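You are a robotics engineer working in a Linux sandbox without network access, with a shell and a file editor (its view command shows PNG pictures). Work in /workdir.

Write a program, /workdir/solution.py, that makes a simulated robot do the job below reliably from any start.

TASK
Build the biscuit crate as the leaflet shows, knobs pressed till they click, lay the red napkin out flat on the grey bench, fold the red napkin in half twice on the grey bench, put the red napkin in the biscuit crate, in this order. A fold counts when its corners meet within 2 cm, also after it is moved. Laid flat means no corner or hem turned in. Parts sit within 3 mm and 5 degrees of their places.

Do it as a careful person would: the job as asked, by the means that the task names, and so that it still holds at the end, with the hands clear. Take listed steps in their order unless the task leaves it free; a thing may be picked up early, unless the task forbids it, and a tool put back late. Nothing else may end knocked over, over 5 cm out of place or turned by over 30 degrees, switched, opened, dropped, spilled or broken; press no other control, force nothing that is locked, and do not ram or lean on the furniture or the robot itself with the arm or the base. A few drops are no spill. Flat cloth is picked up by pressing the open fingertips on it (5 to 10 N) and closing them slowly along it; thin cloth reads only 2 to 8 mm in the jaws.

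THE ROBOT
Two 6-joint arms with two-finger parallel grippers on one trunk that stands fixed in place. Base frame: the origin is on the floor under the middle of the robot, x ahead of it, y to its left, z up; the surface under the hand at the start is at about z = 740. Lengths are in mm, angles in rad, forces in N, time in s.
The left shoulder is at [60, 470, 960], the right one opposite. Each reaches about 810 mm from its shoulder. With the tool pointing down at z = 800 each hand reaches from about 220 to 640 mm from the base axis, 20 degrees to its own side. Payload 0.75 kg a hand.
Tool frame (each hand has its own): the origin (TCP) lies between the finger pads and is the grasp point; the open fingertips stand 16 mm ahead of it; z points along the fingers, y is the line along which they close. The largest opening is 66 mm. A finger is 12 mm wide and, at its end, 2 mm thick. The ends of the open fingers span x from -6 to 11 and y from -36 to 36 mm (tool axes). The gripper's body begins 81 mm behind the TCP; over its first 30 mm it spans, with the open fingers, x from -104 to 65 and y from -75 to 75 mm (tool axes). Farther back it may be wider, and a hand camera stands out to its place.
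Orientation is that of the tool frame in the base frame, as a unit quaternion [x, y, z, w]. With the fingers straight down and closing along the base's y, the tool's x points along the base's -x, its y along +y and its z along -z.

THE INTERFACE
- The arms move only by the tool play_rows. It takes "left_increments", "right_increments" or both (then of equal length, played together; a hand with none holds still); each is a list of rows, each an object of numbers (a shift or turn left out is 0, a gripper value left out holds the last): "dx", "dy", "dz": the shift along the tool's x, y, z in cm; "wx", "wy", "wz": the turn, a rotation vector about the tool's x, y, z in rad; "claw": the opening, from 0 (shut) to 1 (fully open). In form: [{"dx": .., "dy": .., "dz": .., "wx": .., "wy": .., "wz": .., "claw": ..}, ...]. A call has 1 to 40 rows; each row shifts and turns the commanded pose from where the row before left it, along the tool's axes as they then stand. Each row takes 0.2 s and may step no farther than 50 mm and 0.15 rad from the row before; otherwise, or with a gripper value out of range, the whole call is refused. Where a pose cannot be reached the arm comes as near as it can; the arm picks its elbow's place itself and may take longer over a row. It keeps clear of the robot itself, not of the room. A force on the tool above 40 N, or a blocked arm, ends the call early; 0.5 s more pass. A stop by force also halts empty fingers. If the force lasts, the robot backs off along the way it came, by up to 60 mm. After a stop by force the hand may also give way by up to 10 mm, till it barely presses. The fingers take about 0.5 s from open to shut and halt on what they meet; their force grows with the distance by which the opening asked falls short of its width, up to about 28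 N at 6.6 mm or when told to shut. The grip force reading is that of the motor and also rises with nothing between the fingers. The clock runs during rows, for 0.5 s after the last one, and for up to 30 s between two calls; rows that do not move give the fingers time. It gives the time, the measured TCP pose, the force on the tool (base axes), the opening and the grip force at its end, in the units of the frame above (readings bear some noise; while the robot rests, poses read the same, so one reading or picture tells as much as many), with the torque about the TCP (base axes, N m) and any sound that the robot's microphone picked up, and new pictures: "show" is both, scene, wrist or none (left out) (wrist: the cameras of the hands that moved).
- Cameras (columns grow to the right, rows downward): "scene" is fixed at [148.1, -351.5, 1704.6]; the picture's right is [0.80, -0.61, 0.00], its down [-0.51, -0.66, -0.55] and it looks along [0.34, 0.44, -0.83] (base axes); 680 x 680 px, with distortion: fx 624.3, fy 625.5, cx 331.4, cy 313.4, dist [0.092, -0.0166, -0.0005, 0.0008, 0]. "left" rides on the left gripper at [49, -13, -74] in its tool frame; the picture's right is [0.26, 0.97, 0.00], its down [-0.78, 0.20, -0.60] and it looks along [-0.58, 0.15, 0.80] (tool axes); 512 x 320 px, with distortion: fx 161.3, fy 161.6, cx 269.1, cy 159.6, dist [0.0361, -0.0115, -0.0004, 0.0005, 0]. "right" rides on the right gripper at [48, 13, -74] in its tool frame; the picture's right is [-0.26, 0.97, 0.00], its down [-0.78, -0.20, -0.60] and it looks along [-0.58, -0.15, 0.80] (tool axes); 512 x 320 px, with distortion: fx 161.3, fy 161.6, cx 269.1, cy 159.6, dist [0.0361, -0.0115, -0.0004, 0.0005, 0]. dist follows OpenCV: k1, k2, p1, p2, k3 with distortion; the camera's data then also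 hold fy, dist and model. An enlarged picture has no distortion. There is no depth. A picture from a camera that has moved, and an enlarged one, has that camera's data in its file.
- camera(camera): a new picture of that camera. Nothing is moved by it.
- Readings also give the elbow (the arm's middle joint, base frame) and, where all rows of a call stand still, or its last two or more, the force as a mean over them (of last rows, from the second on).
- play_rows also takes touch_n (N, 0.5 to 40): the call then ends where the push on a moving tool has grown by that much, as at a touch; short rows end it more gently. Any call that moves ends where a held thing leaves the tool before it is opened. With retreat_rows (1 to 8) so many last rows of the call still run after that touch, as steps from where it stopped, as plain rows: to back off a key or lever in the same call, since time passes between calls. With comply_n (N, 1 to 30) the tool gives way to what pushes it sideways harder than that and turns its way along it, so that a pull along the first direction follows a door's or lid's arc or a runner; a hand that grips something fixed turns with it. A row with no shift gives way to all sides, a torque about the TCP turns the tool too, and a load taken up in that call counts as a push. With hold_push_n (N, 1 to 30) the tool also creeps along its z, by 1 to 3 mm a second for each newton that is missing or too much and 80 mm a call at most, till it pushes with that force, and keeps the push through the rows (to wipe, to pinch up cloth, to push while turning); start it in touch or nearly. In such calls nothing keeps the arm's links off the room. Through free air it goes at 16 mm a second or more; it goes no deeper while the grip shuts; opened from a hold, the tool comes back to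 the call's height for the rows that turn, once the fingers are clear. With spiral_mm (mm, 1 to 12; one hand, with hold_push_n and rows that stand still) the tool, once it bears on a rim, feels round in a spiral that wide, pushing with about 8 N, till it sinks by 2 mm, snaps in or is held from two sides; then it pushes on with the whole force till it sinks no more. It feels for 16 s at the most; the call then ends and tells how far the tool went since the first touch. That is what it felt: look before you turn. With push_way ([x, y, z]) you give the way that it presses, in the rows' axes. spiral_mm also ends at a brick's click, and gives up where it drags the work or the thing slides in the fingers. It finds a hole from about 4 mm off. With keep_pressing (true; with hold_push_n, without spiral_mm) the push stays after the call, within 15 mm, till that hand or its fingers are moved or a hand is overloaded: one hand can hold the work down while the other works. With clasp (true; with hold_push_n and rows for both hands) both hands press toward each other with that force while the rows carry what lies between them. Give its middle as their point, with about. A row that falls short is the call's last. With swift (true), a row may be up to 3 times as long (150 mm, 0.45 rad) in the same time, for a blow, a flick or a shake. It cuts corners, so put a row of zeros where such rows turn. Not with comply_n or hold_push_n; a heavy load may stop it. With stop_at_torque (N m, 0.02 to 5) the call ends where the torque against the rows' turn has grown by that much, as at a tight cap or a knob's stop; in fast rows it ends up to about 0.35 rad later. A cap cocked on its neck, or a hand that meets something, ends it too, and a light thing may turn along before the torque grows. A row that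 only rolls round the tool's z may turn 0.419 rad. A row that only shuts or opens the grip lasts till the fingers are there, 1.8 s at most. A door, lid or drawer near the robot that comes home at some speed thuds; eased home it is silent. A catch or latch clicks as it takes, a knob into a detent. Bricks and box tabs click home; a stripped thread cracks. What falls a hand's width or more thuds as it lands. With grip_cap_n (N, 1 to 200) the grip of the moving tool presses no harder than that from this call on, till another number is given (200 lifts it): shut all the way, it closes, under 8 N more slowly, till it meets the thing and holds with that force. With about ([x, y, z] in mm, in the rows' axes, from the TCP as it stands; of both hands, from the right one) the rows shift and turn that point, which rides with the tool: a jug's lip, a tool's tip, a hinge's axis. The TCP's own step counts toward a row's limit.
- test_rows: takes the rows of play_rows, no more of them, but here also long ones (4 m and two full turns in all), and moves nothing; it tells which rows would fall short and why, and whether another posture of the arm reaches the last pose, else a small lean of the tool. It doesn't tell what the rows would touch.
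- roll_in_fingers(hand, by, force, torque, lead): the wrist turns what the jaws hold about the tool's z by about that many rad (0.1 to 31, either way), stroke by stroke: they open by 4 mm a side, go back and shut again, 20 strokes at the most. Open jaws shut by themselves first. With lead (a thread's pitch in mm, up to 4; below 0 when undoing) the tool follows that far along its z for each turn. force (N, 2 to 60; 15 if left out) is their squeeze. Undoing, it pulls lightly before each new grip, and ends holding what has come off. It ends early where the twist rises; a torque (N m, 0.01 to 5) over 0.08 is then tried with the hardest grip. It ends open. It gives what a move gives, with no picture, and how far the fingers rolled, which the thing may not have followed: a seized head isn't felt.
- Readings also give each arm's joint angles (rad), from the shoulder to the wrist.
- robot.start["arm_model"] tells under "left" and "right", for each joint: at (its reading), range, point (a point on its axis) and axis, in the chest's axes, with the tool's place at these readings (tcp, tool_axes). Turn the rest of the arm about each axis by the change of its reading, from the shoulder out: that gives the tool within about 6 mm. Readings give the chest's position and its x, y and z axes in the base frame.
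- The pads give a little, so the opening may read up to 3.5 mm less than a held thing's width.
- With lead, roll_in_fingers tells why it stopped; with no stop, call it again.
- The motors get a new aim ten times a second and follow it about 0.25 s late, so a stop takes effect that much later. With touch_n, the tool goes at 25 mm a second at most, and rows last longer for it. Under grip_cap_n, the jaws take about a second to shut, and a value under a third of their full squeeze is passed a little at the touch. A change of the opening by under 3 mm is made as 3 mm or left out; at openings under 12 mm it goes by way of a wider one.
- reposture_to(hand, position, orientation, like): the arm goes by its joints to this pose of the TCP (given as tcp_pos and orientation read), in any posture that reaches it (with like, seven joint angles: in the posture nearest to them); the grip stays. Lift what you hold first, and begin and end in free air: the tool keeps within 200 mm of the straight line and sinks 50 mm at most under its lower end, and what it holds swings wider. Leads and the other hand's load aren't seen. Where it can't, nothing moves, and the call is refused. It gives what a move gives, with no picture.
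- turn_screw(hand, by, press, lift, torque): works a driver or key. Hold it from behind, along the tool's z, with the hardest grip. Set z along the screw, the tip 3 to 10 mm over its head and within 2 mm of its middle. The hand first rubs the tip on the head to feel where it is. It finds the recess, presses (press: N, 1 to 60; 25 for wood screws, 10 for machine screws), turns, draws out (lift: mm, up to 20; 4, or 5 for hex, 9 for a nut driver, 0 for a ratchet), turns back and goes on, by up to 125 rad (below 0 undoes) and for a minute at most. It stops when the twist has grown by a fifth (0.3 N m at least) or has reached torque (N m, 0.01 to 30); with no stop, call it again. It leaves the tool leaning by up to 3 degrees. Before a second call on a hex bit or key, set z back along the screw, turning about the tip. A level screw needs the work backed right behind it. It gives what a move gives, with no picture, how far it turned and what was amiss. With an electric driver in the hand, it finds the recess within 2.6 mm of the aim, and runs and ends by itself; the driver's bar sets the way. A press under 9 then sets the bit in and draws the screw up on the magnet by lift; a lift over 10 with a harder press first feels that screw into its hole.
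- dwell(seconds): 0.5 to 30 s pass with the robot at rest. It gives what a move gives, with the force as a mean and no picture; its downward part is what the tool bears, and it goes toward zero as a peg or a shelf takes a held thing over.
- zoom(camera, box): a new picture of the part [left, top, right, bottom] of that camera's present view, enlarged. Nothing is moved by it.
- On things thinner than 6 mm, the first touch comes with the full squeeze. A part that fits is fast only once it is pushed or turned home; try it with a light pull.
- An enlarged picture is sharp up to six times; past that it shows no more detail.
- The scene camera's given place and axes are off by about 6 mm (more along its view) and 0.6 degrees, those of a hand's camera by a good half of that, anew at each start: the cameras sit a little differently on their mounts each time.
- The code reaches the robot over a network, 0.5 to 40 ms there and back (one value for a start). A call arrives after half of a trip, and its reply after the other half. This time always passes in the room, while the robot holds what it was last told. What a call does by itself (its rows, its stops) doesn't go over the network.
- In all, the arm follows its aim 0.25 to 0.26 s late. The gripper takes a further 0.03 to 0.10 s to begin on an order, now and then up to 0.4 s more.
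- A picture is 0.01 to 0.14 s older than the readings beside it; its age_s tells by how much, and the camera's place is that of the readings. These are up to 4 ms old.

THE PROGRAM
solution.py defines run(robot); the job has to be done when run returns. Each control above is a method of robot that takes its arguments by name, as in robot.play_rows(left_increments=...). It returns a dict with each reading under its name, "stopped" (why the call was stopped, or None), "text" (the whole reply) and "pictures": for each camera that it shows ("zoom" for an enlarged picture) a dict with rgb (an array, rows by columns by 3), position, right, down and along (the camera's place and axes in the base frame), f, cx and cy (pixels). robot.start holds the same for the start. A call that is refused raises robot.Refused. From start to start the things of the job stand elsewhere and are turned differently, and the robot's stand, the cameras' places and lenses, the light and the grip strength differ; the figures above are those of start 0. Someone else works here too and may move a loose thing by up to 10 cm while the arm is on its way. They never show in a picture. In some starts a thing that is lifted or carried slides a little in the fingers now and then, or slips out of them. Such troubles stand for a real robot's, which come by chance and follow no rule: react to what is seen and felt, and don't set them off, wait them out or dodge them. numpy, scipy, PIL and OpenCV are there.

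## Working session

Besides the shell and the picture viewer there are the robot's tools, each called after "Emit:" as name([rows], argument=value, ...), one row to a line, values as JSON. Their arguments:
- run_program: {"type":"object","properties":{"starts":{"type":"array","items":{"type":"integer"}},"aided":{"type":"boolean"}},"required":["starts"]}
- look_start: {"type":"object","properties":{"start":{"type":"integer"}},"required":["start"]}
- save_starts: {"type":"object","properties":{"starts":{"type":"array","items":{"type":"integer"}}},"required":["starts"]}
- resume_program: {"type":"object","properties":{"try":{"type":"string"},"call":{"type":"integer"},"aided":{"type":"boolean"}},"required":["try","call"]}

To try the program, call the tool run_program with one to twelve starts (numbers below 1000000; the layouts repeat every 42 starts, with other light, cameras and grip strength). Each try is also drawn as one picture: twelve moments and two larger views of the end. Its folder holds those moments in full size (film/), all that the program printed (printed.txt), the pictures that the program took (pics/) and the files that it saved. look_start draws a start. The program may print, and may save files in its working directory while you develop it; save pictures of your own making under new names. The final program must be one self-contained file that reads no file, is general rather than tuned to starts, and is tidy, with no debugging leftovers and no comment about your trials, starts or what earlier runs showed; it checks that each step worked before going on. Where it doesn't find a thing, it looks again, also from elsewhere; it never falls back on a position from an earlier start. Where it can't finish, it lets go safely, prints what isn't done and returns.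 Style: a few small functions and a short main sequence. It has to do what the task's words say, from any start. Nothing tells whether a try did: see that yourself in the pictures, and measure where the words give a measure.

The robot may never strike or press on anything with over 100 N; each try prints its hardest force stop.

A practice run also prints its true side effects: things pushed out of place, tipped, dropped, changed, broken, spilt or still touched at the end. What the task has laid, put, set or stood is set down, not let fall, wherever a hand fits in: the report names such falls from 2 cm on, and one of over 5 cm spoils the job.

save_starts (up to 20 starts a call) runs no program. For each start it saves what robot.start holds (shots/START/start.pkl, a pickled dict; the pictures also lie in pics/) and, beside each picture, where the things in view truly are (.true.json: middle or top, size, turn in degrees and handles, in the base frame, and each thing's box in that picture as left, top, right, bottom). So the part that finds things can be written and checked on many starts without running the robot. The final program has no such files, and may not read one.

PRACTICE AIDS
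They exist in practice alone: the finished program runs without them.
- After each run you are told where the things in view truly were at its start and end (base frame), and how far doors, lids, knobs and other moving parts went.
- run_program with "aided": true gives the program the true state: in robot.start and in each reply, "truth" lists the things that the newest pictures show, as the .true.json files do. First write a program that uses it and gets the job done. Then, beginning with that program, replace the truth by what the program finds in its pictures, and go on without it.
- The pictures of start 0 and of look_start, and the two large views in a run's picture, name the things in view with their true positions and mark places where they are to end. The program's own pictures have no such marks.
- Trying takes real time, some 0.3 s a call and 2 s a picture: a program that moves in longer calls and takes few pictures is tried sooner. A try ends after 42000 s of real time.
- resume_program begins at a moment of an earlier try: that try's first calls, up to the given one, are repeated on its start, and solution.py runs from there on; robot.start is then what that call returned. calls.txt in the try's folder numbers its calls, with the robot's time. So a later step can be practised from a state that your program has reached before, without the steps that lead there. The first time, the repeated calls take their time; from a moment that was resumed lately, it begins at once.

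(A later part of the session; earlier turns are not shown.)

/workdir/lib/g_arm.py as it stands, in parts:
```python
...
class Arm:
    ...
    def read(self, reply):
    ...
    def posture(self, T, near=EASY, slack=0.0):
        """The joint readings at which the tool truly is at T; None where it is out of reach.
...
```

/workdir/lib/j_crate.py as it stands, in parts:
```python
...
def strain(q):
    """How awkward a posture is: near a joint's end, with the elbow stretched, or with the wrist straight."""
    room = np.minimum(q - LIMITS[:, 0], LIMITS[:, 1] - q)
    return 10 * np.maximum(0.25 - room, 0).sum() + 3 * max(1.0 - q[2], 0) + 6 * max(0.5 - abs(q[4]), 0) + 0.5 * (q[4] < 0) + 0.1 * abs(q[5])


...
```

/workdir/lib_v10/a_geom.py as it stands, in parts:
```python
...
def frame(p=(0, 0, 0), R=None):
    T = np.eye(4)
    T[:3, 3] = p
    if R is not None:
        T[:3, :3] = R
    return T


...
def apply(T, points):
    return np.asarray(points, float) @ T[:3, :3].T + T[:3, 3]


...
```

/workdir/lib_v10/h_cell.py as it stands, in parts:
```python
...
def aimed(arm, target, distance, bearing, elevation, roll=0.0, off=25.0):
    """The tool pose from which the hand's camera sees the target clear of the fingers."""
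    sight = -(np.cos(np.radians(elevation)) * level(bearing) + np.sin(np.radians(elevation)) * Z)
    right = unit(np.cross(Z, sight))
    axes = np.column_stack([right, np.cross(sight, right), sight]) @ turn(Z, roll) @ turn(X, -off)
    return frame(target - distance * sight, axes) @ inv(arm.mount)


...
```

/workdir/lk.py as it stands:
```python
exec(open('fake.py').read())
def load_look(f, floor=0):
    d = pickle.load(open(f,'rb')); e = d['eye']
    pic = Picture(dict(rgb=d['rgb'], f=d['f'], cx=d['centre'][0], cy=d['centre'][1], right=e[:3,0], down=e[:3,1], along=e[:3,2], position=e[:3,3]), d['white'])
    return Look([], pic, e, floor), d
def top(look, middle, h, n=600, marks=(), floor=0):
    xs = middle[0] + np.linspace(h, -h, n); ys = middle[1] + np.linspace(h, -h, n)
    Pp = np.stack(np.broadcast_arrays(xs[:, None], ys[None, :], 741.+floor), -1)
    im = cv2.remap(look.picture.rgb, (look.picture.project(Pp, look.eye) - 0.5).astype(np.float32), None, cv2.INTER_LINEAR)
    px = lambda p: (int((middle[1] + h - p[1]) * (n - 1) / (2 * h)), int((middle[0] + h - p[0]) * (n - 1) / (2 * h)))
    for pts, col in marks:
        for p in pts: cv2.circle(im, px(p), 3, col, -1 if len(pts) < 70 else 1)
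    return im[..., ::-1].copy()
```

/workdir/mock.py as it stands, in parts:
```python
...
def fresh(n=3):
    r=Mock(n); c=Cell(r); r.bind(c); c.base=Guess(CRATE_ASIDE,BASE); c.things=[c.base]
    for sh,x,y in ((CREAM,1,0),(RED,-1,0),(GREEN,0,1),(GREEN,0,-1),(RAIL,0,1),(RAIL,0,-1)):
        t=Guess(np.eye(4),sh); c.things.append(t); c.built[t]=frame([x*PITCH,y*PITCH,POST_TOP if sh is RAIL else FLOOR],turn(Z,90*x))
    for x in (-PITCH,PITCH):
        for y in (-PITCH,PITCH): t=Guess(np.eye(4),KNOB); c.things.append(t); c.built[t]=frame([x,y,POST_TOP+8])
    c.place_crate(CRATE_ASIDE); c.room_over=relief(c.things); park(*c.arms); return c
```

```bash
cd /workdir; cat lib/l_napkin.py lib/m_hold.py
```

```text
# ---------------------------------------------------------------- seeing the napkin

SIDE, CHECK, STRIPE = 327.0, 38.5, 12.0  # the napkin's side, and the pitch and width of its pale stripes
DOT = 1.5                                # mm to a pixel of the map
MAP = np.stack(np.meshgrid(np.arange(190, 730, DOT), np.arange(-700, 380, DOT), [BENCH + 1]), -1)[:, :, 0]


def weave(u, v):
    """The dye at a point, measured from the napkin's white corner: 0 is white or off the napkin, 1 is red."""
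    inside = (np.minimum(u, v) > 0) & (np.maximum(u, v) < SIDE)
    return np.float32(inside * (0.5 * (u % CHECK > STRIPE) + 0.5 * (v % CHECK > STRIPE)))


def disc(radius):
    return cv2.getStructuringElement(cv2.MORPH_ELLIPSE, (2 * int(radius / DOT) + 1,) * 2)


def sample(chart, points):
    """The values of a map at a sheet of points."""
    return cv2.remap(np.float32(chart), np.float32((points[..., :2] - MAP[0, 0, :2]) / DOT), None, cv2.INTER_LINEAR)


def patch(T, half):
    """A square sheet of points round the origin of T, one for each pixel."""
    span = np.arange(-int(half / DOT), int(half / DOT) + 1) * DOT
    return apply(T, np.stack(np.meshgrid(span, span, [0]), -1)[:, :, 0])


def unlike(dye, free, pattern, weights):
    """For each place of a pattern on a map, how much they differ where the view is free, and how much of the view is free."""
    over = lambda chart, kernel: cv2.filter2D(np.float32(chart), -1, np.float32(kernel), borderType=cv2.BORDER_CONSTANT)
    seen = np.maximum(over(free, weights), 1e-3)
    squares = over(free * dye ** 2, weights) - 2 * over(free * dye, weights * pattern) + over(free, weights * pattern ** 2)
    return np.sqrt(np.maximum(squares, 0) / seen), seen / weights.sum()


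class Look:
    """The bench as it would look from straight above: its dye, where the view is free, and where the napkin is."""

    def __init__(self, things, picture, eye, floor=0.0, forearm=()):
        at = np.float32(picture.project(MAP + floor * Z, eye) - 0.5)
        flat = lambda image: cv2.remap(np.float32(image), at, None, cv2.INTER_LINEAR)
        hidden = (paint(things, lambda p: picture.project(p, eye), eye, tuple(picture.size)) >= 0) | (picture.likeness("robot") > 0.5)
        for point in forearm:
            radius = 26 * picture.f / max(apply(inv(eye), point)[2], 50)
            hidden |= cv2.circle(np.zeros(hidden.shape, np.uint8), picture.project(point, eye).astype(int).tolist(), int(radius), 1, -1) > 0
        self.free = flat(~ndimage.binary_dilation(ndimage.binary_opening(hidden, iterations=2), iterations=3)) > 0.99
        self.dye = flat(picture.likeness("pink") + picture.likeness("red")) * self.free / 2
        cloth = (self.dye > 0.25) & (cv2.dilate(np.uint8(self.dye > 0.75), disc(14)) > 0)
        labels = ndimage.label(cv2.morphologyEx(np.uint8(cloth), cv2.MORPH_CLOSE, disc(9)))[0]
        self.mask = ndimage.binary_fill_holes(labels == 1 + np.argmax(np.bincount(labels.ravel(), minlength=2)[1:]))
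        self.points = MAP[self.mask]
        self.area = len(self.points) * DOT ** 2
        self.whole = self.area > 0.1 * SIDE ** 2 and np.sum(cv2.dilate(np.uint8(self.mask), disc(6)) & ~self.free) < 0.004 * len(self.points)
        self.picture, self.eye = picture, eye #D

    def outline(self):
        pixels = max(cv2.findContours(np.uint8(self.mask), cv2.RETR_EXTERNAL, cv2.CHAIN_APPROX_NONE)[0], key=len)[:, 0]
        return ndimage.gaussian_filter1d(MAP[pixels[:, 1], pixels[:, 0]], 2, axis=0, mode="wrap")

    def rim(self):
        """Places all round the outline, each with the heading into the cloth and how well the stripes run with the outline there."""
        outline, places = self.outline(), []
        for point, way in list(zip(outline, np.roll(outline, -14, axis=0) - np.roll(outline, 14, axis=0)))[::8]:
            inward = max(heading(way) + 90, heading(way) - 90, key=lambda h: sample(self.mask, patch(frame(point + 9 * level(h)), 6)).sum())
            dye = sample(self.dye, patch(frame(point + 27 * level(inward), turn(Z, inward)), 26))
            places.append((point, inward, (dye.mean(0).var() + dye.mean(1).var()) / (dye.var() + 1e-3)))
        return places

    def corners(self):
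        """The napkin's own corners that lie open on the bench, the clearest first: how unlike the pattern each is,
        its pose (x and y along its hems), and its number in the round of four."""
        window = tuple(slice(s.start, s.stop, 2) for s in ndimage.find_objects(cv2.dilate(np.uint8(self.mask), disc(45)))[0])
        trials = []
        for number, angle in itertools.product(range(4), range(0, 360, 4)):
            local = patch(frame(R=turn(Z, -angle)), 58)
            depth = local[..., :2].min(-1)
            weights = (depth > -13) * ramp(np.linalg.norm(local, axis=-1), 58, 30)
            uv = (local - [SIDE / 2, SIDE / 2, 0]) @ turn(Z, 90 * number).T + SIDE / 2
            pattern = cv2.GaussianBlur(weave(uv[..., 0], uv[..., 1]), (0, 0), 1.2)
            differs, seen = unlike(self.dye[window], self.free[window], pattern[::2, ::2], weights[::2, ::2])
            trials.append(np.where(seen > 0.85, differs, 1))
        least, which = np.min(trials, axis=0), np.argmin(trials, axis=0)
        best = (least < 0.2) & (least == ndimage.minimum_filter(least, int(30 / DOT)))
        found = [(float(d), frame(p, turn(Z, 4 * (k % 90))), k // 90) for d, p, k in zip(least[best], MAP[window][best], which[best])]
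        return sorted(found, key=lambda corner: corner[0])

    def squares(self, least=0.55):
        """The middles of the red squares, of which at least so much is to be seen."""
        _, _, stats, middles = cv2.connectedComponentsWithStats(np.uint8(self.mask & (self.dye > 0.75)), connectivity=4)
        share = stats[:, 4] * (DOT / (CHECK - STRIPE)) ** 2
        return MAP[0, 0, :2] + DOT * middles[(share > least) & (share < 1.45)]

    def edge(self, point, inward):
        """Where the napkin begins along a line through a point; None if it does not begin near there."""
        steps = np.arange(-36, 37.0)
        line_up = apply(frame(point, turn(Z, inward)), np.stack(np.meshgrid(steps, np.arange(-13, 14), [0]), -1)[:, :, 0])
        cloth = (2 * (sample(self.dye, line_up).mean(0) > 0.2) - 1) * (sample(self.free, line_up).mean(0) > 0.5)
        at = np.argmin(np.cumsum(cloth))
        if 8 <= at < len(steps) - 9 and cloth[at - 8:at].mean() < -0.5 < 0.5 < cloth[at + 1:at + 9].mean():
            return point + (steps[at] + 0.5) * level(inward)

    def box(self):
        """The four corners of the napkin as it lies: near right, far right, far left, near left."""
        points = np.c_[cv2.boxPoints(cv2.minAreaRect(np.float32(self.points[:, :2]))), [BENCH + 1] * 4]
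        return self.trued(points[[np.argmax(points @ level(wrap(heading(points[1] - points[0]), 90) + a)) for a in (-135, -45, 45, 135)]])

    def tips(self):
        """The points of the napkin that reach farthest into the corners of its box."""
        box = self.box()
        return self.trued(self.points[np.argmax(self.points @ (box - box.mean(0)).T, axis=0)])

    def trued(self, points):
        """Four rough corners, each moved on to the edges next to it where these are to be seen."""
        corners = points.copy()
        for i, side in itertools.product(range(4), (-1, 1)):
            along, across = (unit(points[(i + k) % 4] - points[i]) for k in (side, -side))
            found = self.edge(points[i] + 30 * along + 8 * across, heading(across))
            corners[i] += 0 if found is None else (found - points[i]) @ across * across
        return corners


def grid_of(places):
    """Numbers the middles of red squares by row and column, from 0. Also gives the grid's two steps."""
    steps = (places[:, None] - places).reshape(-1, 2) @ [1, 1j]
    axes = turn(Z, np.degrees(np.angle((steps[np.abs(np.abs(steps) - CHECK) < 5] ** 4).sum())) / 4)[:2, :2]
    checks = places @ axes / CHECK
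    numbers = np.round(checks - np.angle(np.exp(2j * np.pi * checks).sum(0)) / (2 * np.pi))
    return numbers - numbers.min(0), CHECK * axes.T


def lies_flat(look):
    """Whether all the napkin's squares are to be seen, in their rows, and no corner or hem is missing round them."""
    places = look.squares()
    log('   squares', len(places), 'area', look.area / SIDE ** 2)
    if len(places) != 64:
        return False
    numbers, steps = grid_of(places)
    bends = places - numbers @ steps
    uv = np.stack(np.meshgrid(*[np.arange(-9, SIDE + 9, DOT)] * 2, indexing="ij"), -1)
    pattern, seen = weave(uv[..., 0], uv[..., 1]), []
    for flips in itertools.product((0, 1), repeat=2):
        checks = (uv - (CHECK + STRIPE) / 2) / CHECK
        checks = np.where(flips, 7 - checks, checks)
        weights = np.exp(-2.5 * np.linalg.norm(checks[..., None, :] - numbers, axis=-1))
        seen.append(sample(look.dye, checks @ steps + weights @ bends / weights.sum(-1, keepdims=True)))
    dye = min(seen, key=lambda chart: np.abs(chart - pattern).mean())
    missing = cv2.distanceTransform(np.uint8((dye < 0.15) & (cv2.blur(pattern, (3, 3)) > 0.2)), cv2.DIST_L2, 5).max() * DOT
    log('   flat: ripple', float(np.ptp(bends, axis=0).max()), 'missing', float(missing), numbers.max(0))
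    return numbers.max() == 7 and np.ptp(bends, axis=0).max() < 20 and missing < 6.5


def look_with(cell, arm, middle, half, floor=0.0):
    """A look at a square of the bench with a hand's camera, or with the scene camera."""
    picture, eye = cell.views([np.r_[middle[:2], BENCH] + block([-half, half], [-half, half], [0])], [arm] if arm else [], not arm)[0]
    things = [thing for thing in cell.things if thing is not cell.base or not floor]
    look = Look(things, picture, eye.T, floor, () if arm else cell.right.bones(cell.right.joints)[1])
    draw_look(look, middle, half)
    return look


def look_over(cell, arm, spot, half=190, floor=0.0):
    """A look from above with a free hand."""
    target = np.r_[spot[:2], BENCH]
    poses = [aimed(arm, target, 140 + half, heading(arm.shoulder - target), elevation) for elevation in (88 if floor else 75, 65, 55, 45)]
    arm.swing(next((T for T in poses if arm.posture(T) is not None), poses[-1]))
    arm.grip(OPENING, 1)
    return look_with(cell, arm, target, half, floor)


def find_napkin(cell, near=(455, 0), half=360):
    """Looks for the napkin with the scene camera, and with the hands' cameras where that does not show all of it."""
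    cell.room_over = relief(cell.things)
    clear_view(cell, near)
    looks = [look_with(cell, None, near, half)]
    for spot in ((480, -250), (620, -400), (470, 80)):
        park(*cell.arms)
        if looks[-1].whole:
            return looks[-1]
        spot = looks[-1].points.mean(0) if looks[-1].area > 0.04 * SIDE ** 2 else spot
        looks.append(look_over(cell, cell.left if spot[1] > -120 else cell.right, spot, 260))
    park(*cell.arms)
    look = max(looks, key=lambda look: look.area)
    if look.area < 0.1 * SIDE ** 2:
        raise Failed("the napkin is not to be seen")
    return look


# ---------------------------------------------------------------- holding the napkin
# A stance is a tool pose as six numbers that can be blended: the place of the fingertips,
# the hand's lean (a level rotation vector) and its turn about the upright (degrees).

TIPS = frame([3.75, 0, TIP])             # the middle of the fingers' ends, in the tool's frame
HOVER = BENCH + 115
BRINK = 258.0                            # fingertips are set down beyond this, clear of the bench's edge
LEANS = np.arange(-0.72, 0.73, 0.08)
DEPTH = 30.0                             # how much of a single hem a hand takes
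GRIPS = {1: 2.0, 2: 3.0, 4: 3.0}         # the opening that holds so many layers without creasing them


def side_of(arm):
    return 1 if arm.side == "left" else -1


def tipped(toward, angle):
    """The lean that takes the hand's body toward a level direction."""
    return angle * np.cross(Z, toward)[:2]


def posed(stance):
    return frame(stance[:3], rotation([*stance[3:5], 0]) @ pointing_down(stance[5])) @ inv(TIPS)


def within_roll(arm, point, yaw, limit=180):
    """The turn about the upright as the wrist has to reach it, with the hand at a point."""
    waist = heading(point - arm.shoulder)
    return waist + np.clip(wrap(yaw - waist), -limit, limit)


def stance_of(arm):
    axes, point = arm.goal[:3, :3], (arm.goal @ TIPS)[:3, 3]
    lean = unit(np.cross(-Z, axes[:, 2])) * np.arccos(np.clip(-axes[2, 2], -1, 1))
    return np.r_[point, lean[:2], within_roll(arm, point, heading(-rotation(-lean) @ axes[:, 0]))]


def moved(stance, by):
    return stance + np.r_[by, 0, 0, 0]


def eased(arm, stance):
    """The stance with the hand leaning back toward its shoulder as far as the arm needs."""
    def effort(tilt):
        q = arm.posture(posed(stance + tilt * back))
        return np.inf if q is None else strain(q) + 3 * tilt ** 2
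    back = np.r_[0, 0, 0, np.cross(level(heading(stance[:3] - arm.shoulder)), Z)]
    return stance + min(np.arange(0, 1.4, 0.06), key=effort) * back


def holding(arm, point, inward, lean=(0, 0)):
    """A stance with the fingertips at a point and the inner finger toward a heading."""
    return eased(arm, np.r_[point, lean, within_roll(arm, np.array(point), inward - 90 * arm.inner, 160)])


def at_height(arm, height):
    now = stance_of(arm)
    return eased(arm, moved(now, (BENCH + height - now[2]) * Z))


def unblocked(arms):
    """After a stop: cloth that shifts in the fingers is no reason to break off, but anything else is."""
    arm = next(iter(arms))
    if "left the tool" not in arm.stopped:
        raise Failed("a hand has met something")
    return arm


def glide(routes, step=14.0, rest=1, width=None, **options):
    """Takes one or both hands through their stances, in step with each other."""
    paths = {arm: [stance_of(arm)] for arm in routes}
    for stops in zip(*routes.values()):
        changes = [np.abs(stop - path[-1]) for stop, path in zip(stops, paths.values())]
        count = 1 + int(max(max(np.linalg.norm(d[:3]) / step, np.hypot(*d[3:5]) / 0.08, d[5] / 6) for d in changes))
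        for stop, path in zip(stops, paths.values()):
            path += list(np.linspace(path[-1], stop, count + 1)[1:])
    paths = {arm: [posed(s) for s in path[1:] + path[-1:] * rest] for arm, path in paths.items()}
    while not play(paths, width, **options):
        arm = unblocked(paths)
        done = np.argmin([np.linalg.norm(gap(arm.pose, T)[:3]) for T in paths[arm]])
        paths = {arm: path[done:] for arm, path in paths.items()}


def bear(arms, force):
    """Has the fingertips, which rest on something, press on it with this force."""
    aims = {}
    for arm in arms:
        start, arm.goal = arm.aim, shifted(arm.goal, (arm.pose[2, 3] - arm.goal[2, 3]) * Z)
        arm.aims([arm.goal], False)
        step = gap(start, arm.leaning(-force * Z))
        aims[arm] = [nudged(start, k * step) for k in (0, 0.25, 0.5, 0.75, 1, 1)]
    send({arm: [arm.goal] for arm in arms}, aims)


def come_near(stances, width):
    glide({arm: [moved(stance, 12 * Z)] for arm, stance in stances.items()}, width=width)
    for arm in stances:
        arm.settle()


def touch(stances):
    """Sets the fingertips down afresh, wherever they stand."""
    glide({arm: [moved(stance_of(arm), max(stance[2] + 7 - stance_of(arm)[2], 0) * Z), moved(stance, 7 * Z), moved(stance, -5 * Z)]
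           for arm, stance in stances.items()}, 3, 2)


def lift_off(arms, height, **options):
    for arm in arms:
        arm.trim = np.zeros(6)
    glide({arm: [moved(stance_of(arm), k ** 1.6 * height * Z) for k in np.linspace(0.2, 1, 6)] for arm in arms}, rest=0, **options)


def back_off(arms, height=100):
    glide({arm: [at_height(arm, max(height, stance_of(arm)[2] - BENCH))] for arm in arms}, 20, 0)


def footing(cell, arm, spot, inward, opening, inners=(1, -1), leans=LEANS, floor=0.0):
    """The easiest way to set both fingertips on the bench round a spot, in line with a heading:
    its cost, the stance, and which finger is ahead."""
    hand, ways = hand_points(opening), [(np.inf, None, 0)]
    for inner, lean in itertools.product(inners, leans if spot[0] - abs(level(inward)[0]) * opening / 2 > BRINK else ()):
        stance = np.r_[spot[:2], BENCH + floor + 2 + 5 * abs(lean), lean * level(inward)[:2], within_roll(arm, spot, inward - 90 * inner)]
        cost = 4 * lean ** 2 + column(arm, posed(stance), HOVER)[0]
        if cost < ways[-1][0] and cell.room_over(apply(posed(stance), hand[hand[:, 2] < -5])) > 8:
            ways.append((cost, stance, inner))
    return ways[-1]


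def tilted(arm, stance, slope):
    """The stance with the inner fingertip raised and the outer one lowered."""
    return stance + np.r_[0, 0, 0, tipped(-arm.inner * level(stance[5] + 90), slope), 0]


def tip_height(arm, finger):
    """How high the inner (1) or the outer (-1) fingertip is."""
    return apply(arm.pose @ TIPS, finger * arm.inner * (arm.width / 2 + 1) * Y)[2]


def straddle(stances, opening, layers):
    """Presses the outer fingertip of each hand on the bench and the inner one on the cloth, having felt how high each is.
    Gives how much higher the inner one is set."""
    come_near(stances, opening)
    touch({arm: tilted(arm, stance, (3 + 0.7 * layers) / opening) for arm, stance in stances.items()})
    bench = {arm: tip_height(arm, -1) for arm in stances}
    stances = {arm: moved(stance, (bench[arm] - BENCH) * Z) for arm, stance in stances.items()}
    touch({arm: tilted(arm, stance, (0.7 * layers - 2.5) / opening) for arm, stance in stances.items()})
    rises = {arm: np.clip(tip_height(arm, 1) - bench[arm] + 0.7, 0, 7) for arm in stances}
    touch({arm: tilted(arm, stance, rises[arm] / opening) for arm, stance in stances.items()})
    bear(stances, 6)
    log('  straddle', *[np.array([bench[a] - BENCH, rises[a] - 0.7, tip_height(a, -1) - bench[a], tip_height(a, 1) - bench[a]]) for a in stances])
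    return rises


def gather(rises, opening, layers):
    """Shuts each hand, keeping the inner finger on the cloth and the outer one, which goes most of the way, on the bench."""
    grip, starts = GRIPS[layers], {arm: (tilted(arm, stance_of(arm), -rise / opening), arm.trim) for arm, rise in rises.items()}
    pose = lambda arm, w: posed(moved(tilted(arm, starts[arm][0], rises[arm] / max(w, 0.55 * opening)),
                                      (opening - w) / 4 * arm.inner * level(starts[arm][0][5] + 90)))
    for _ in range(4):
        widths = np.r_[np.arange(max(arm.width for arm in rises) - 4, 12, -4), grip, grip, grip]
        for arm in rises:
            arm.trim = starts[arm][1]
        if play({arm: [pose(arm, w) for w in widths] for arm in rises}, widths, False, grip_cap_n=200):
            break
        if "force" in arm.stopped:
            play({arm: [arm.goal] * 4 for arm in rises}, grip, False)
            break
    for arm in rises:
        if arm.width > grip + 4:         # a fold that stands across the jaws tips over when it is let loose
            log('  JAM', arm.side, arm.width)
            arm.grip(min(arm.width + 5, OPENING), lead=False)
            any(arm.play([arm.goal] * 4, grip, False) for _ in range(2))


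def scoop(cell, hems, depth=DEPTH, layers=1, inners=None, leans=None):
    """Takes the napkin by a place on its edge for each hand (given with the heading into the cloth): one finger pins it,
    the other slides in over the bench and pushes the edge up against the first. False if an edge is not there."""
    opening = min(depth + 16, OPENING)

    def plan(arm, point, inners):
        inward = hems[arm][1]
        spot = point + (depth + 1 - opening / 2) * level(inward)
        cost, stance, arm.inner = footing(cell, arm, spot, inward, opening, inners, [leans[arm]] if leans else LEANS)
        log('  plan', arm.side, cost, stance, arm.inner)
        return stance

    stances = {arm: plan(arm, hems[arm][0], [inners[arm]] if inners else (1, -1)) for arm in hems}
    if any(stance is None for stance in stances.values()):
        return False
    for arm, stance in stances.items():
        swing_over(arm, posed(stance), HOVER)
    glide({arm: [moved(stance, 55 * Z)] for arm, stance in stances.items()}, 20, 2, OPENING)
    edges = {arm: look_with(cell, arm, hem[0], 60).edge(*hem) for arm, hem in hems.items()}
    log('  edges', *hems.values(), *edges.values())
    stances = {arm: None if edge is None else plan(arm, edge, [arm.inner]) for arm, edge in edges.items()}
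    if any(stance is None for stance in stances.values()):
        back_off(hems)
        return False
    gather(straddle(stances, opening, layers), opening, layers)
    w = [arm.width for arm in hems] #D
    lift_off(hems, 24, grip_cap_n=2 + 3 * layers)
    log('  SCOOPED', depth, w, [arm.width for arm in hems], [arm.squeeze for arm in hems])
    peek(hems, 'up')
    return True


def pluck(cell, arm, spot, floor=0.0):
    """Pinches the napkin up from above. False if the hand cannot get there."""
    ways = (footing(cell, arm, spot, inward, 34, floor=floor) for inward in cell.chance.uniform(0, 180, 4))
    _, stance, arm.inner = min(ways, key=lambda way: way[0])
    if stance is None:
        return False
    swing_over(arm, posed(stance), HOVER + 10 * floor)
    come_near({arm: stance}, 34)
    touch({arm: stance})
    bear([arm], 6)
    gather({arm: 0}, 34, 1)
    lift_off([arm], 24, grip_cap_n=5)
    log('  PLUCKED', arm.width, arm.squeeze)
    return True


def got_hold(*arms):
    """Whether each of the hands feels cloth between its fingers. If not, they let go."""
    if all(arm.squeeze > 0.25 for arm in arms):
        return True
    let_go(*arms)
    return False


def let_go(*arms):
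    """Opens the hands just over the bench, so that what they hold springs out flat."""
    if any(stance_of(arm)[2] > BENCH + 45 for arm in arms):
        glide({arm: [at_height(arm, 28)] for arm in arms}, 10)
    any(play({arm: [arm.goal] * 3 for arm in arms}, 60, grip_cap_n=200) for _ in range(2))
    back_off(arms)


def roll_out(arms, ahead, far, opening=50.0, clear=100):
    """Opens the hands low over the bench while the rear finger goes on toward a heading and tips the held hem over."""
    shares, paths = np.array([0.1, 0.25, 0.45, 0.7, 1, 1]), {}
    widths = 5 + (opening - 5) * np.minimum(1.5 * shares, 1)
    for arm in arms:
        front = arm.goal[:3, 1] * np.sign(arm.goal[:3, 1] @ level(ahead))
        paths[arm] = [shifted(arm.goal, k * (far * level(ahead) + 6 * Z) + w / 2 * front) for k, w in zip(shares, widths)]
    while not play(paths, widths, grip_cap_n=200):
        unblocked(arms)
        paths, widths = {arm: path[-3:] for arm, path in paths.items()}, widths[-3:]
    back_off(arms, clear)


def slide(routes):
    """Sets the shut fingertips of one or both hands on the napkin and draws it over the bench through their stances."""
    for arm, route in routes.items():
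        swing_over(arm, posed(route[0]), HOVER)
    firsts = {arm: route[0] for arm, route in routes.items()}
    come_near(firsts, 0)
    touch(firsts)
    bear(routes, 1.5)
    glide({arm: [moved(stance, (stance_of(arm)[2] - route[0][2]) * Z) for stance in route[1:]] for arm, route in routes.items()}, 7)
    lift_off(routes, 40)
    back_off(routes)
```

```bash
cd /workdir; cat lib/n_flat.py lib/o_fold.py
```

```text
# ---------------------------------------------------------------- laying the napkin flat

NEAR_HEM = 295.0                         # the napkin is laid out from here
SPAN = SIDE - 2 * DEPTH + 1              # how far apart the hands are when they hold the two ends of a hem
DIAGONALS = np.array([[-1, -1, 0], [1, -1, 0], [1, 1, 0], [-1, 1, 0]])
FLAT_AT = [NEAR_HEM + SIDE / 2, 0, BENCH + 1] + SIDE / 2 * DIAGONALS      # where its corners belong


def by_corner(T):
    """The places on a corner's two hems where it can be taken, each with the heading into the cloth."""
    return [(apply(T, (DEPTH - 1) * hem), heading(T[:3, :3] @ inward)) for hem, inward in ((X, Y), (Y, X))]


def hardship(cell, arm, hem):
    return footing(cell, arm, hem[0] + (DEPTH / 2 - 7) * level(hem[1]), hem[1], DEPTH + 16)[0]


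def take_best(cell, offers, depth=DEPTH):
    """Of offers (cost, arm, place on the napkin's edge), takes the one that is easiest. Gives the arm, or None."""
    offers = sorted(((cost + cell.chance.uniform(0, 0.7) + 5 * sum(np.linalg.norm(hem[0] - spot) < 25 for spot in cell.missed), arm, hem)
                     for cost, arm, hem in offers), key=lambda offer: offer[0])
    rated = [(cost + hardship(cell, arm, hem), arm, hem) for cost, arm, hem in offers[:24]]
    cost, arm, hem = min(rated, key=lambda offer: offer[0], default=(np.inf, None, None))
    log('take best', cost, arm and arm.side, hem)
    if cost < 9:
        taken = scoop(cell, {arm: hem}, depth) and got_hold(arm)
        cell.missed = [] if taken else cell.missed[-3:] + [hem[0]]
        return arm if taken else None


def corner_offers(corners, arms):
    return [(50 * max(differs - 0.13, 0), arm, hem) for differs, T, _ in corners for hem in by_corner(T) for arm in arms]


def rim_offers(look, arms, away_from):
    """Places on the napkin's outline: the cheapest are those on a hem, far from a given point."""
    rim = look.rim()
    far = np.array([np.linalg.norm(point - away_from) for point, _, _ in rim])
    return [(4.5 - 2 * hemlike + (far.max() - d) / 30, arm, (point, inward)) for (point, inward, hemlike), d in zip(rim, far) for arm in arms]


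def hem_offers(look, corner, arm):
    """Places on the hems of an open corner, about a third of the way along."""
    for point, inward, hemlike in look.rim():
        for hem, across in ((0, 1), (1, 0)):
            along, off = (point - corner[:3, 3]) @ corner[:3, [hem, across]]
            if hemlike > 0.6 and 72 < along < 150 and abs(off) < 0.25 * along and level(inward) @ corner[:3, across] > 0.88:
                yield abs(along - 115) / 25 + 6 * (1 - hemlike) + abs(off) / 12, arm, (point, inward)


def trail(arm, start, end, twist=0.0):
    """Lifts the napkin till it hangs free from one hand, and lowers it on a slope from one place to another,
    so that its lowest corner lies open behind."""
    start, end, now = np.r_[start, BENCH], np.r_[end, BENCH], stance_of(arm)
    x, y, facing = min(now[0], 590), now[1], now[5] + 90 * arm.inner
    stops = [x, max(y, -400), BENCH + 200], [x, max(y, -380), BENCH + 445], [x, max(y, min(start[1], -190)), BENCH + 445]
    stances = [holding(arm, stop, facing) for stop in stops]
    arm.inner, inward = -side_of(arm), heading(start - end) + twist
    glide({arm: stances + [holding(arm, start + 445 * Z, inward)]}, 22, 5)
    nap(arm.robot, 'hung')
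    glide({arm: [holding(arm, start + k * (end - start) + up * Z, inward) for k, up in ((0.25, 385), (0.6, 270), (1, 120))]})


def put_aside(cell):
    """Sees to it that the napkin is out of the crate's way, at the far right of the bench."""
    for _ in range(8):
        look = find_napkin(cell, (480, -270))
        nap(cell.robot, 'aside')
        log('in lane', np.sum(look.points[:, 0] < 535) * DOT ** 2, look.area)
        if np.sum(look.points[:, 0] < 535) * DOT ** 2 < 300:
            return
        arm = take_best(cell, corner_offers(look.corners(), [cell.right]) + rim_offers(look, [cell.right], look.points.mean(0)))
        if arm:
            trail(arm, (632, -215), (640, -410))
            let_go(arm)
    raise Failed("the napkin is in the crate's way")


def abreast(cell):
    """How each hand's inner finger has to point for the hands to stand side by side without twisting what they hold."""
    turned = wrap(90 - heading(stance_of(cell.left) - stance_of(cell.right)))
    return {arm: np.clip(stance_of(arm)[5] + turned + 44 * side_of(arm), -146, 146) - 44 * side_of(arm) + 90 * arm.inner for arm in cell.arms}


def carry(inwards, span, stops, **options):
    """Takes both hands, side by side, through stops (x, height), each with its inner finger toward its heading."""
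    glide({arm: [holding(arm, [x, side_of(arm) * span / 2, BENCH + up], inward) for x, up in stops] for arm, inward in inwards.items()}, **options)


def lay_out(cell, unsure=None):
    """Hangs the napkin from the two corners that the hands hold, and brushes it down onto the bench toward the robot.
    A hand that may have either hem of its corner is turned toward the other hand."""
    inwards = {arm: -75 * side_of(arm) if arm is unsure else inward for arm, inward in abreast(cell).items()}
    log('lay out', [round(wrap(v)) for v in inwards.values()])
    back_off(cell.arms, 110)
    carry(inwards, SPAN, ((470, 335), (605, 330)), step=22, rest=5)
    nap(cell.robot, 'hang2')
    carry(inwards, SPAN, ((535, 262), (462, 203), (378, 115), (335, 55), (NEAR_HEM + DEPTH + 2, 26)), step=12)
    let_go(*cell.arms)


def by_the_tail(cell, other):
    """With the hem beside the opposite corner in the other hand, the napkin hangs with a neighbouring corner lowest.
    Laid down, it shows that corner, and the other hand takes it. False if no corner lies open there."""
    back_off(cell.arms, 110)
    inwards = abreast(cell)
    carry(inwards, 296, ((400, 300), (275, 295)), step=20, rest=5)
    carry(inwards, 296, ((380, 230), (500, 130), (590, 30)))
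    nap(cell.robot, 'tri')
    let_go(other)
    for _ in range(2):
        look = look_over(cell, other, (400, 0))
        apex = look.points[np.argmin(look.points[:, 0])]
        near = [corner for corner in look.corners() if corner[1][0, 3] < min(apex[0] + 45, 440)]
        log('apex', apex, [(round(d, 2), T[:2, 3].round()) for d, T, _ in near])
        if take_best(cell, corner_offers(near, [other]) + (rim_offers(look, [other], apex + 400 * X) if apex[0] < 400 else [])):
            return True
    return False


def next_corner(cell, holder):
    """With one corner in a hand, trails the napkin over the bench and gets a neighbouring corner into the other hand.
    Where there is no way to one, it is trailed another way round, or the other hand takes over by the trailing end.
    Gives the hand that was first, or None."""
    twists = [0, 75, -75]
    for _ in range(9):
        other, side = next(arm for arm in cell.arms if arm is not holder), side_of(holder)
        park(other)
        trail(holder, (320, -150 * side), (575, 205 * side), twists.pop(0))
        nap(cell.robot, 'kite')
        look, head = look_over(cell, other, (420, -20 * side), 210), stance_of(holder)[:3] * [1, 1, 0] + BENCH * Z
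        if look.area < 0.1 * SIDE ** 2 or np.linalg.norm(look.points - head, axis=1).min() > 130:
            break
        tail = look.points[np.argmax((look.points - head) @ [-0.6, -0.8 * side, 0])]
        length, corners = np.linalg.norm(tail - head), [(c, np.linalg.norm(c[1][:3, 3] - head)) for c in look.corners()]
        flanks = [c for c, far in corners if c[0] < 0.165 and 170 < far < min(length - 70, 275)]
        hems = [offer for c, far in corners if far > length - 25 for offer in hem_offers(look, c[1], other)]
        log('KITE', length, tail, [(round(c[0], 2), round(far)) for c, far in corners], 'flanks', len(flanks), 'hems', len(hems))
        if length > 325 and take_best(cell, corner_offers(flanks, [other])):
            return holder
        if length > 325 and take_best(cell, hems):
            if by_the_tail(cell, other):
                return holder
            twists = [0]
        elif length <= 325 or not twists:
            offers = corner_offers([c for c, far in corners if far > 170], [other]) + rim_offers(look, [other], head + 100 * Z)
            if not any(take_best(cell, offers, cell.chance.uniform(22, DEPTH)) for _ in range(2)):
                break
            let_go(holder)
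            holder, twists = other, [0, 75, -75]
    let_go(holder)


def take_hem(cell, corners):
    """Takes two corners that lie open at the ends of one hem, one with each hand. False if that fails."""
    offers = []
    for (a, left, _), (b, right, _) in itertools.permutations(corners, 2):
        across = left[:3, 3] - right[:3, 3]
        if 265 < np.linalg.norm(across) < SIDE + 15 and across[1] > -40 and min(max(unit(across) @ T[:3, :2] * k) for T, k in ((left, -1), (right, 1))) > 0.87:
            holds = [min(((hardship(cell, arm, hem) + cell.chance.uniform(0, 1), hem) for hem in by_corner(T)), key=lambda hold: hold[0])
                     for arm, T in zip(cell.arms, (left, right))]
            offers.append((20 * (a + b - 0.2) + holds[0][0] + holds[1][0], [hem for _, hem in holds]))
    cost, hems = min(offers, key=lambda offer: offer[0], default=(np.inf, None))
    log('take hem', cost, hems, len(offers))
    return cost < 14 and scoop(cell, dict(zip(cell.arms, hems))) and got_hold(*cell.arms)


def stretch(cell, tips):
    """Draws two corners to their places with the fingertips: those with most slack between them, or else the leading ones."""
    shifts, pairs = FLAT_AT + 4 * DIAGONALS - tips, ([3, 0], [2, 1], [2, 0], [3, 1])
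    slack = lambda pair: np.linalg.norm(np.subtract(*FLAT_AT[pair])) - np.linalg.norm(np.subtract(*tips[pair]))
    pair = max(pairs, key=lambda pair: slack(pair) + cell.chance.uniform(0, 5))
    if slack(pair) < 7:
        pair = max(pairs[:2], key=lambda pair: np.sum((shifts * DIAGONALS)[pair]) + 0.5 * np.abs(shifts[pair, 1].sum()))
    routes = {}
    for arm, i in zip(cell.arms, pair):
        spot = tips[i] + 32 * unit(tips.mean(0) - tips[i]) + 2 * Z
        last = eased(arm, np.r_[spot + shifts[i], 0, 0, heading(spot - arm.shoulder)])
        routes[arm] = [moved(last, -shifts[i]), last]
    log('STRETCH', pair, [round(slack(p)) for p in pairs], shifts[:, :2].ravel())
    slide(routes)


def in_place(corners):
    """Whether the napkin lies square to the robot, with its near corners where the hands can take them."""
    near = corners[[0, 3]]
    return np.all(np.abs(near[:, 0] - NEAR_HEM - 7) < 25) and abs(near[:, 1].mean()) < 45


def shake_out(cell, look, tips):
    """Takes the napkin up by the two ends of a hem, as directly as it can, and lays it out anew."""
    box, corners, spread = look.box(), look.corners(), look.area / SIDE ** 2
    log('CORNERS', [(round(d, 2), T[:2, 3].round(), round(heading(T[:, 0])), n) for d, T, n in corners])
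    corners += [(0.2, frame(tips[i], turn(Z, heading(box[(i + 1) % 4] - box[i]))), 0) for i in range(4)
                if spread > 0.7 and np.linalg.norm(tips[i] - box[i]) < 32]
    if cell.chance.uniform() < (0.9 if spread > 0.58 else 0.5) and take_hem(cell, corners):
        return lay_out(cell)
    if spread > 0.7 and cell.chance.uniform() < 0.7:
        return
    holder = take_best(cell, corner_offers(corners, cell.arms) + rim_offers(look, cell.arms, look.points.mean(0)))
    holder = holder or pluck_up(cell, look)
    holder = holder and next_corner(cell, holder)
    if holder:
        lay_out(cell, holder)


def pluck_up(cell, look):
    """Pinches the napkin somewhere well inside its outline. Gives the arm, or None."""
    inside = MAP[cv2.erode(np.uint8(look.mask), disc(22)) > 0]
    spot = cell.chance.choice(inside if len(inside) else look.points)
    arm = cell.left if spot[1] > 0 else cell.right
    return arm if pluck(cell, arm, spot) and got_hold(arm) else None


def lay_flat(cell):
    """Works on the napkin, however it lies, till it is flat."""
    stretches, near = 0, (520, -150)
    while cell.has_time():
        look = find_napkin(cell, near)
        nap(cell.robot, 'round')
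        box, tips, near = look.box(), look.tips(), look.points.mean(0)
        if lies_flat(look) and in_place(box):
            return
        log('   tips', np.linalg.norm(tips - box, axis=1), 'off', np.abs(tips - FLAT_AT).max())
        if look.area > 0.8 * SIDE ** 2 and np.linalg.norm(tips - box, axis=1).max() < 40 and np.abs(tips - FLAT_AT).max() < 75 and stretches < 5:
            stretches += 1
            stretch(cell, tips)
        else:
            stretches, near = 0, FLAT_AT.mean(0)
            shake_out(cell, look, tips)
    raise Failed("the napkin is not laid flat")


# ---------------------------------------------------------------- folding the napkin and putting it in

STRIP_AT = frame([NEAR_HEM + SIDE / 2, 15, BENCH + 1], turn(Z, -90))     # x points from the crease to the hems
CRATE_ASIDE = frame([378, -402, BENCH], turn(Z, -3))


def neat(look, layers):
    """Whether the napkin lies as one rectangle of the size that so many layers make, with the squares of its top layer in their rows."""
    corners, places = look.box(), look.squares(0.42)
    excess = np.sort(np.linalg.norm(corners - np.roll(corners, 1, axis=0), axis=1)) - SIDE / np.array([2, 2, layers / 2, layers / 2])
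    numbers, steps = grid_of(places)
    bends = places - numbers @ steps
    regular = len(np.unique(numbers[np.linalg.norm(bends - np.median(bends, axis=0), axis=1) < 9], axis=0))
    log('NEAT', layers, excess, 'squares', len(places), 'regular', regular, np.sort(np.linalg.norm(bends - np.median(bends, axis=0), axis=1))[-6:])
    if ORACLE[0] is not None: return ORACLE[0] #D
    return regular >= 64 / layers - 2 and np.all(excess > -12) and np.all(excess < [14, 16, 20, 26])


def laid_corners(cell, layers):
    """The corners of the napkin, which has to lie flat or neatly folded."""
    look = find_napkin(cell, (450, 0), 290)
    gaps(cell.robot, 'laid%d' % layers, layers)
    if not (neat(look, layers) if layers > 1 else lies_flat(look)):
        raise Failed("the napkin is not neatly folded")
    return look.box()


def fold_over(cell, corners, layers):
    """Brings the napkin's near end over on to its far end. False if the hands get no hold."""
    left, right = cell.arms
    depth, insets, inners, leans = (DEPTH, (26, 26), (1, 1), (0, 0)) if layers == 1 else (48, (20, 28), (-1, 1), (-0.5, 0))
    inners, leans, across = dict(zip(cell.arms, inners)), dict(zip(cell.arms, leans)), unit(corners[3] - corners[0])
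    spots = {left: corners[3] - insets[0] * across, right: corners[0] + insets[1] * across}
    if not scoop(cell, {arm: (spot, heading(across) - 90) for arm, spot in spots.items()}, depth, layers, inners, leans):
        return False
    gaps(cell.robot, 'scooped')
    far_right, far_left = look_with(cell, None, corners[1:3].mean(0), 200).trued(corners)[1:3]
    across = unit(far_left - far_right)
    inward, radius = heading(across) - 90, SIDE / 2 - depth - 5
    log('far', far_right, far_left)
    ends = {right: far_right + (insets[1] + 1.5) * across}
    ends[left] = ends[right] + (np.linalg.norm(spots[left] - spots[right]) - 3) * across
    arc = [(SIDE / 2 + radius * np.cos(a), radius * np.sin(a)) for a in np.radians([35, 65, 92, 122, 148])] + [(depth + 18, 22 + layers), (depth + 6, 7 + layers)]
    glide({arm: [holding(arm, end - back * level(inward) + up * Z, inward, leans[arm] * level(inward)[:2]) for back, up in arc]
           for arm, end in ends.items()}, 12, 2)
    gaps(cell.robot, 'over')
    peek(cell.arms, 'over')
    roll_out(cell.arms, inward, 0.67 * depth)
    gaps(cell.robot, 'out')
    return True


def turn_strip(cell, corners):
    """Turns the once folded napkin on the bench till one of its ends is toward the robot and its hems are on the right."""
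    sides = corners - np.roll(corners, 1, axis=0)
    start = frame(corners.mean(0), turn(Z, wrap(heading(max(sides, key=np.linalg.norm)) + 135, 180) - 45))
    poses = [nudged(start, k * gap(start, STRIP_AT)) @ np.diag([1, 1 + 0.02 * k, 1, 1]) for k in np.linspace(0, 1, 10)]
    slide({arm: [eased(arm, np.r_[apply(T, spot)[:2], BENCH + 3, tipped(side_of(arm) * Y, 0.28), yaw + heading(T[:, 0])]) for T in poses]
           for arm, spot, yaw in ((cell.left, (0, 110, 0), 90), (cell.right, (-30, -120, 0), 45))})


def fold(cell, layers):
    for _ in range(5):
        corners = laid_corners(cell, layers)
        if layers == 2 and not (in_place(corners) and np.linalg.norm(corners[3] - corners[0]) < 0.7 * SIDE):
            turn_strip(cell, corners)
        elif fold_over(cell, corners, layers):
            return
    raise Failed("the napkin is not folded")


def take_folded(cell):
    """Takes the folded napkin by the place where its four corners meet, having drawn it to where the hand can stand upright there."""
    arm = cell.right
    for _ in range(5):
        corners = laid_corners(cell, 4)
        inward, by = heading(corners[3] - corners[1]), [490, -115, BENCH + 1] - corners[1]
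        if np.linalg.norm(by) > 50:
            lead = max(corners, key=lambda corner: corner @ by)
            first = holding(arm, lead + 42 * unit(corners.mean(0) - lead) + 3 * Z, heading(lead - arm.shoulder) + 90 * arm.inner)
            slide({arm: [first, eased(arm, moved(first, by))]})
        elif scoop(cell, {arm: (corners[1], inward)}, 54, 4, {arm: 1}, {arm: 0}):
            gaps(cell.robot, 'scooped')
            now = stance_of(arm)[:3]
            return glide({arm: [holding(arm, now + along * level(inward) + up * Z, inward) for along, up in ((25, 60), (110, 180), (120, 290))]}, 12)
    raise Failed("the folded napkin is not taken up")


def put_in(cell):
    """Lays the hanging napkin down from one corner of the crate toward the opposite one."""
    arm = cell.right

    def route(*stops):
        diagonal = cell.base.T @ frame(FLOOR * Z, turn(Z, 135))
        return {arm: [holding(arm, apply(diagonal, [along, 0, up]), heading(diagonal[:, 0])) for along, up in stops]}

    take_folded(cell)
    gaps(cell.robot, 'hang')
    glide(route((70, 320)))
    watch_from(cell, 100)
    find_crate(cell)
    glide(route((70, 320), (100, 215)), 10, 3)
    glide(route((100, 190), (62, 140), (15, 88), (-26, 44), (-44, 13)), 8, 2)
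    gaps(cell.robot, 'laid', cam='left')
    peek([arm], 'laid', 90)
    roll_out([arm], heading(cell.base.T[:, 0]) - 45, 28, 24, 180)
    look = look_in_crate(cell)
    gaps(cell.robot, 'in', 4, 'right')
    if not neat(look, 4):
        raise Failed("the napkin does not lie folded in the crate")


def look_in_crate(cell):
    return look_over(cell, cell.right, cell.base.T[:3, 3], 150, FLOOR + 3)


def take_out(cell):
    """Sees to it that the napkin is not in the crate."""
    for _ in range(6):
        back_off([cell.right], 180)
        look = look_in_crate(cell)
        inside = look.points[np.abs(apply(inv(cell.base.T), look.points)[:, :2]).max(1) < 110]
        if len(inside) * DOT ** 2 < 0.03 * SIDE ** 2:
            return
        spot = 0.6 * cell.base.T[:3, 3] + 0.4 * cell.chance.choice(inside)
        if pluck(cell, cell.right, spot, FLOOR + 2) and got_hold(cell.right):
            trail(cell.right, (320, 150), (500, -150))
            let_go(cell.right)
```

```bash
cd /workdir; cp -r lib lib_v11; cat > t26.py <<'E'
exec(open('mock.py').read())
c=fresh(); arm=c.left
for rack in ([475,352,748],[499,385,748],[492,400,748],[472,350,748]):
    R=frame(rack)
    out=[]
    for off,b,e in (([-100, 30, 0], 175, 68), ([-100, -150, 0], 130, 70), ([20, -20, 0], 150, 75), ([-60, -320, 0], 130, 80),([-60, -320, 0], 130, 70),([-60, -320, 0], 120, 65),([-80, -300, 0], 120, 70)):
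        T=aimed(arm,apply(R,off),320,b,e); q=arm.posture(T); out.append(None if q is None else round(strain(q),2))
    print(rack,out)
import pickle
st=pickle.load(open('runs/096_start17/walls379.pkl','rb'))
print([ (n,T[:3,3].round()) for T,n,p in st['things']])
E
python3 t26.py
```

```text
[475, 352, 748] [0.0, 0.05, 0.05, None, 0.02, 0.05, 0.04]
[499, 385, 748] [0.02, 0.06, 0.06, 4.0, 0.03, 0.06, 0.05]
[492, 400, 748] [0.02, 0.06, 0.06, 0.87, 0.03, 0.06, 0.05]
[472, 350, 748] [0.0, 0.05, 0.05, None, 0.02, 0.05, 0.04]
[('BASE', array([406.,  75., 740.])), ('GREEN', array([406., 190., 748.])), ('CREAM', array([521.,  75., 748.])), ('RED', array([291.,  75., 748.])), ('GREEN', array([406., -40., 748.])), ('RAIL', array([406., 190., 799.])), ('RAIL', array([406., -40., 799.])), ('RACK', array([482., 360., 748.]))]
```

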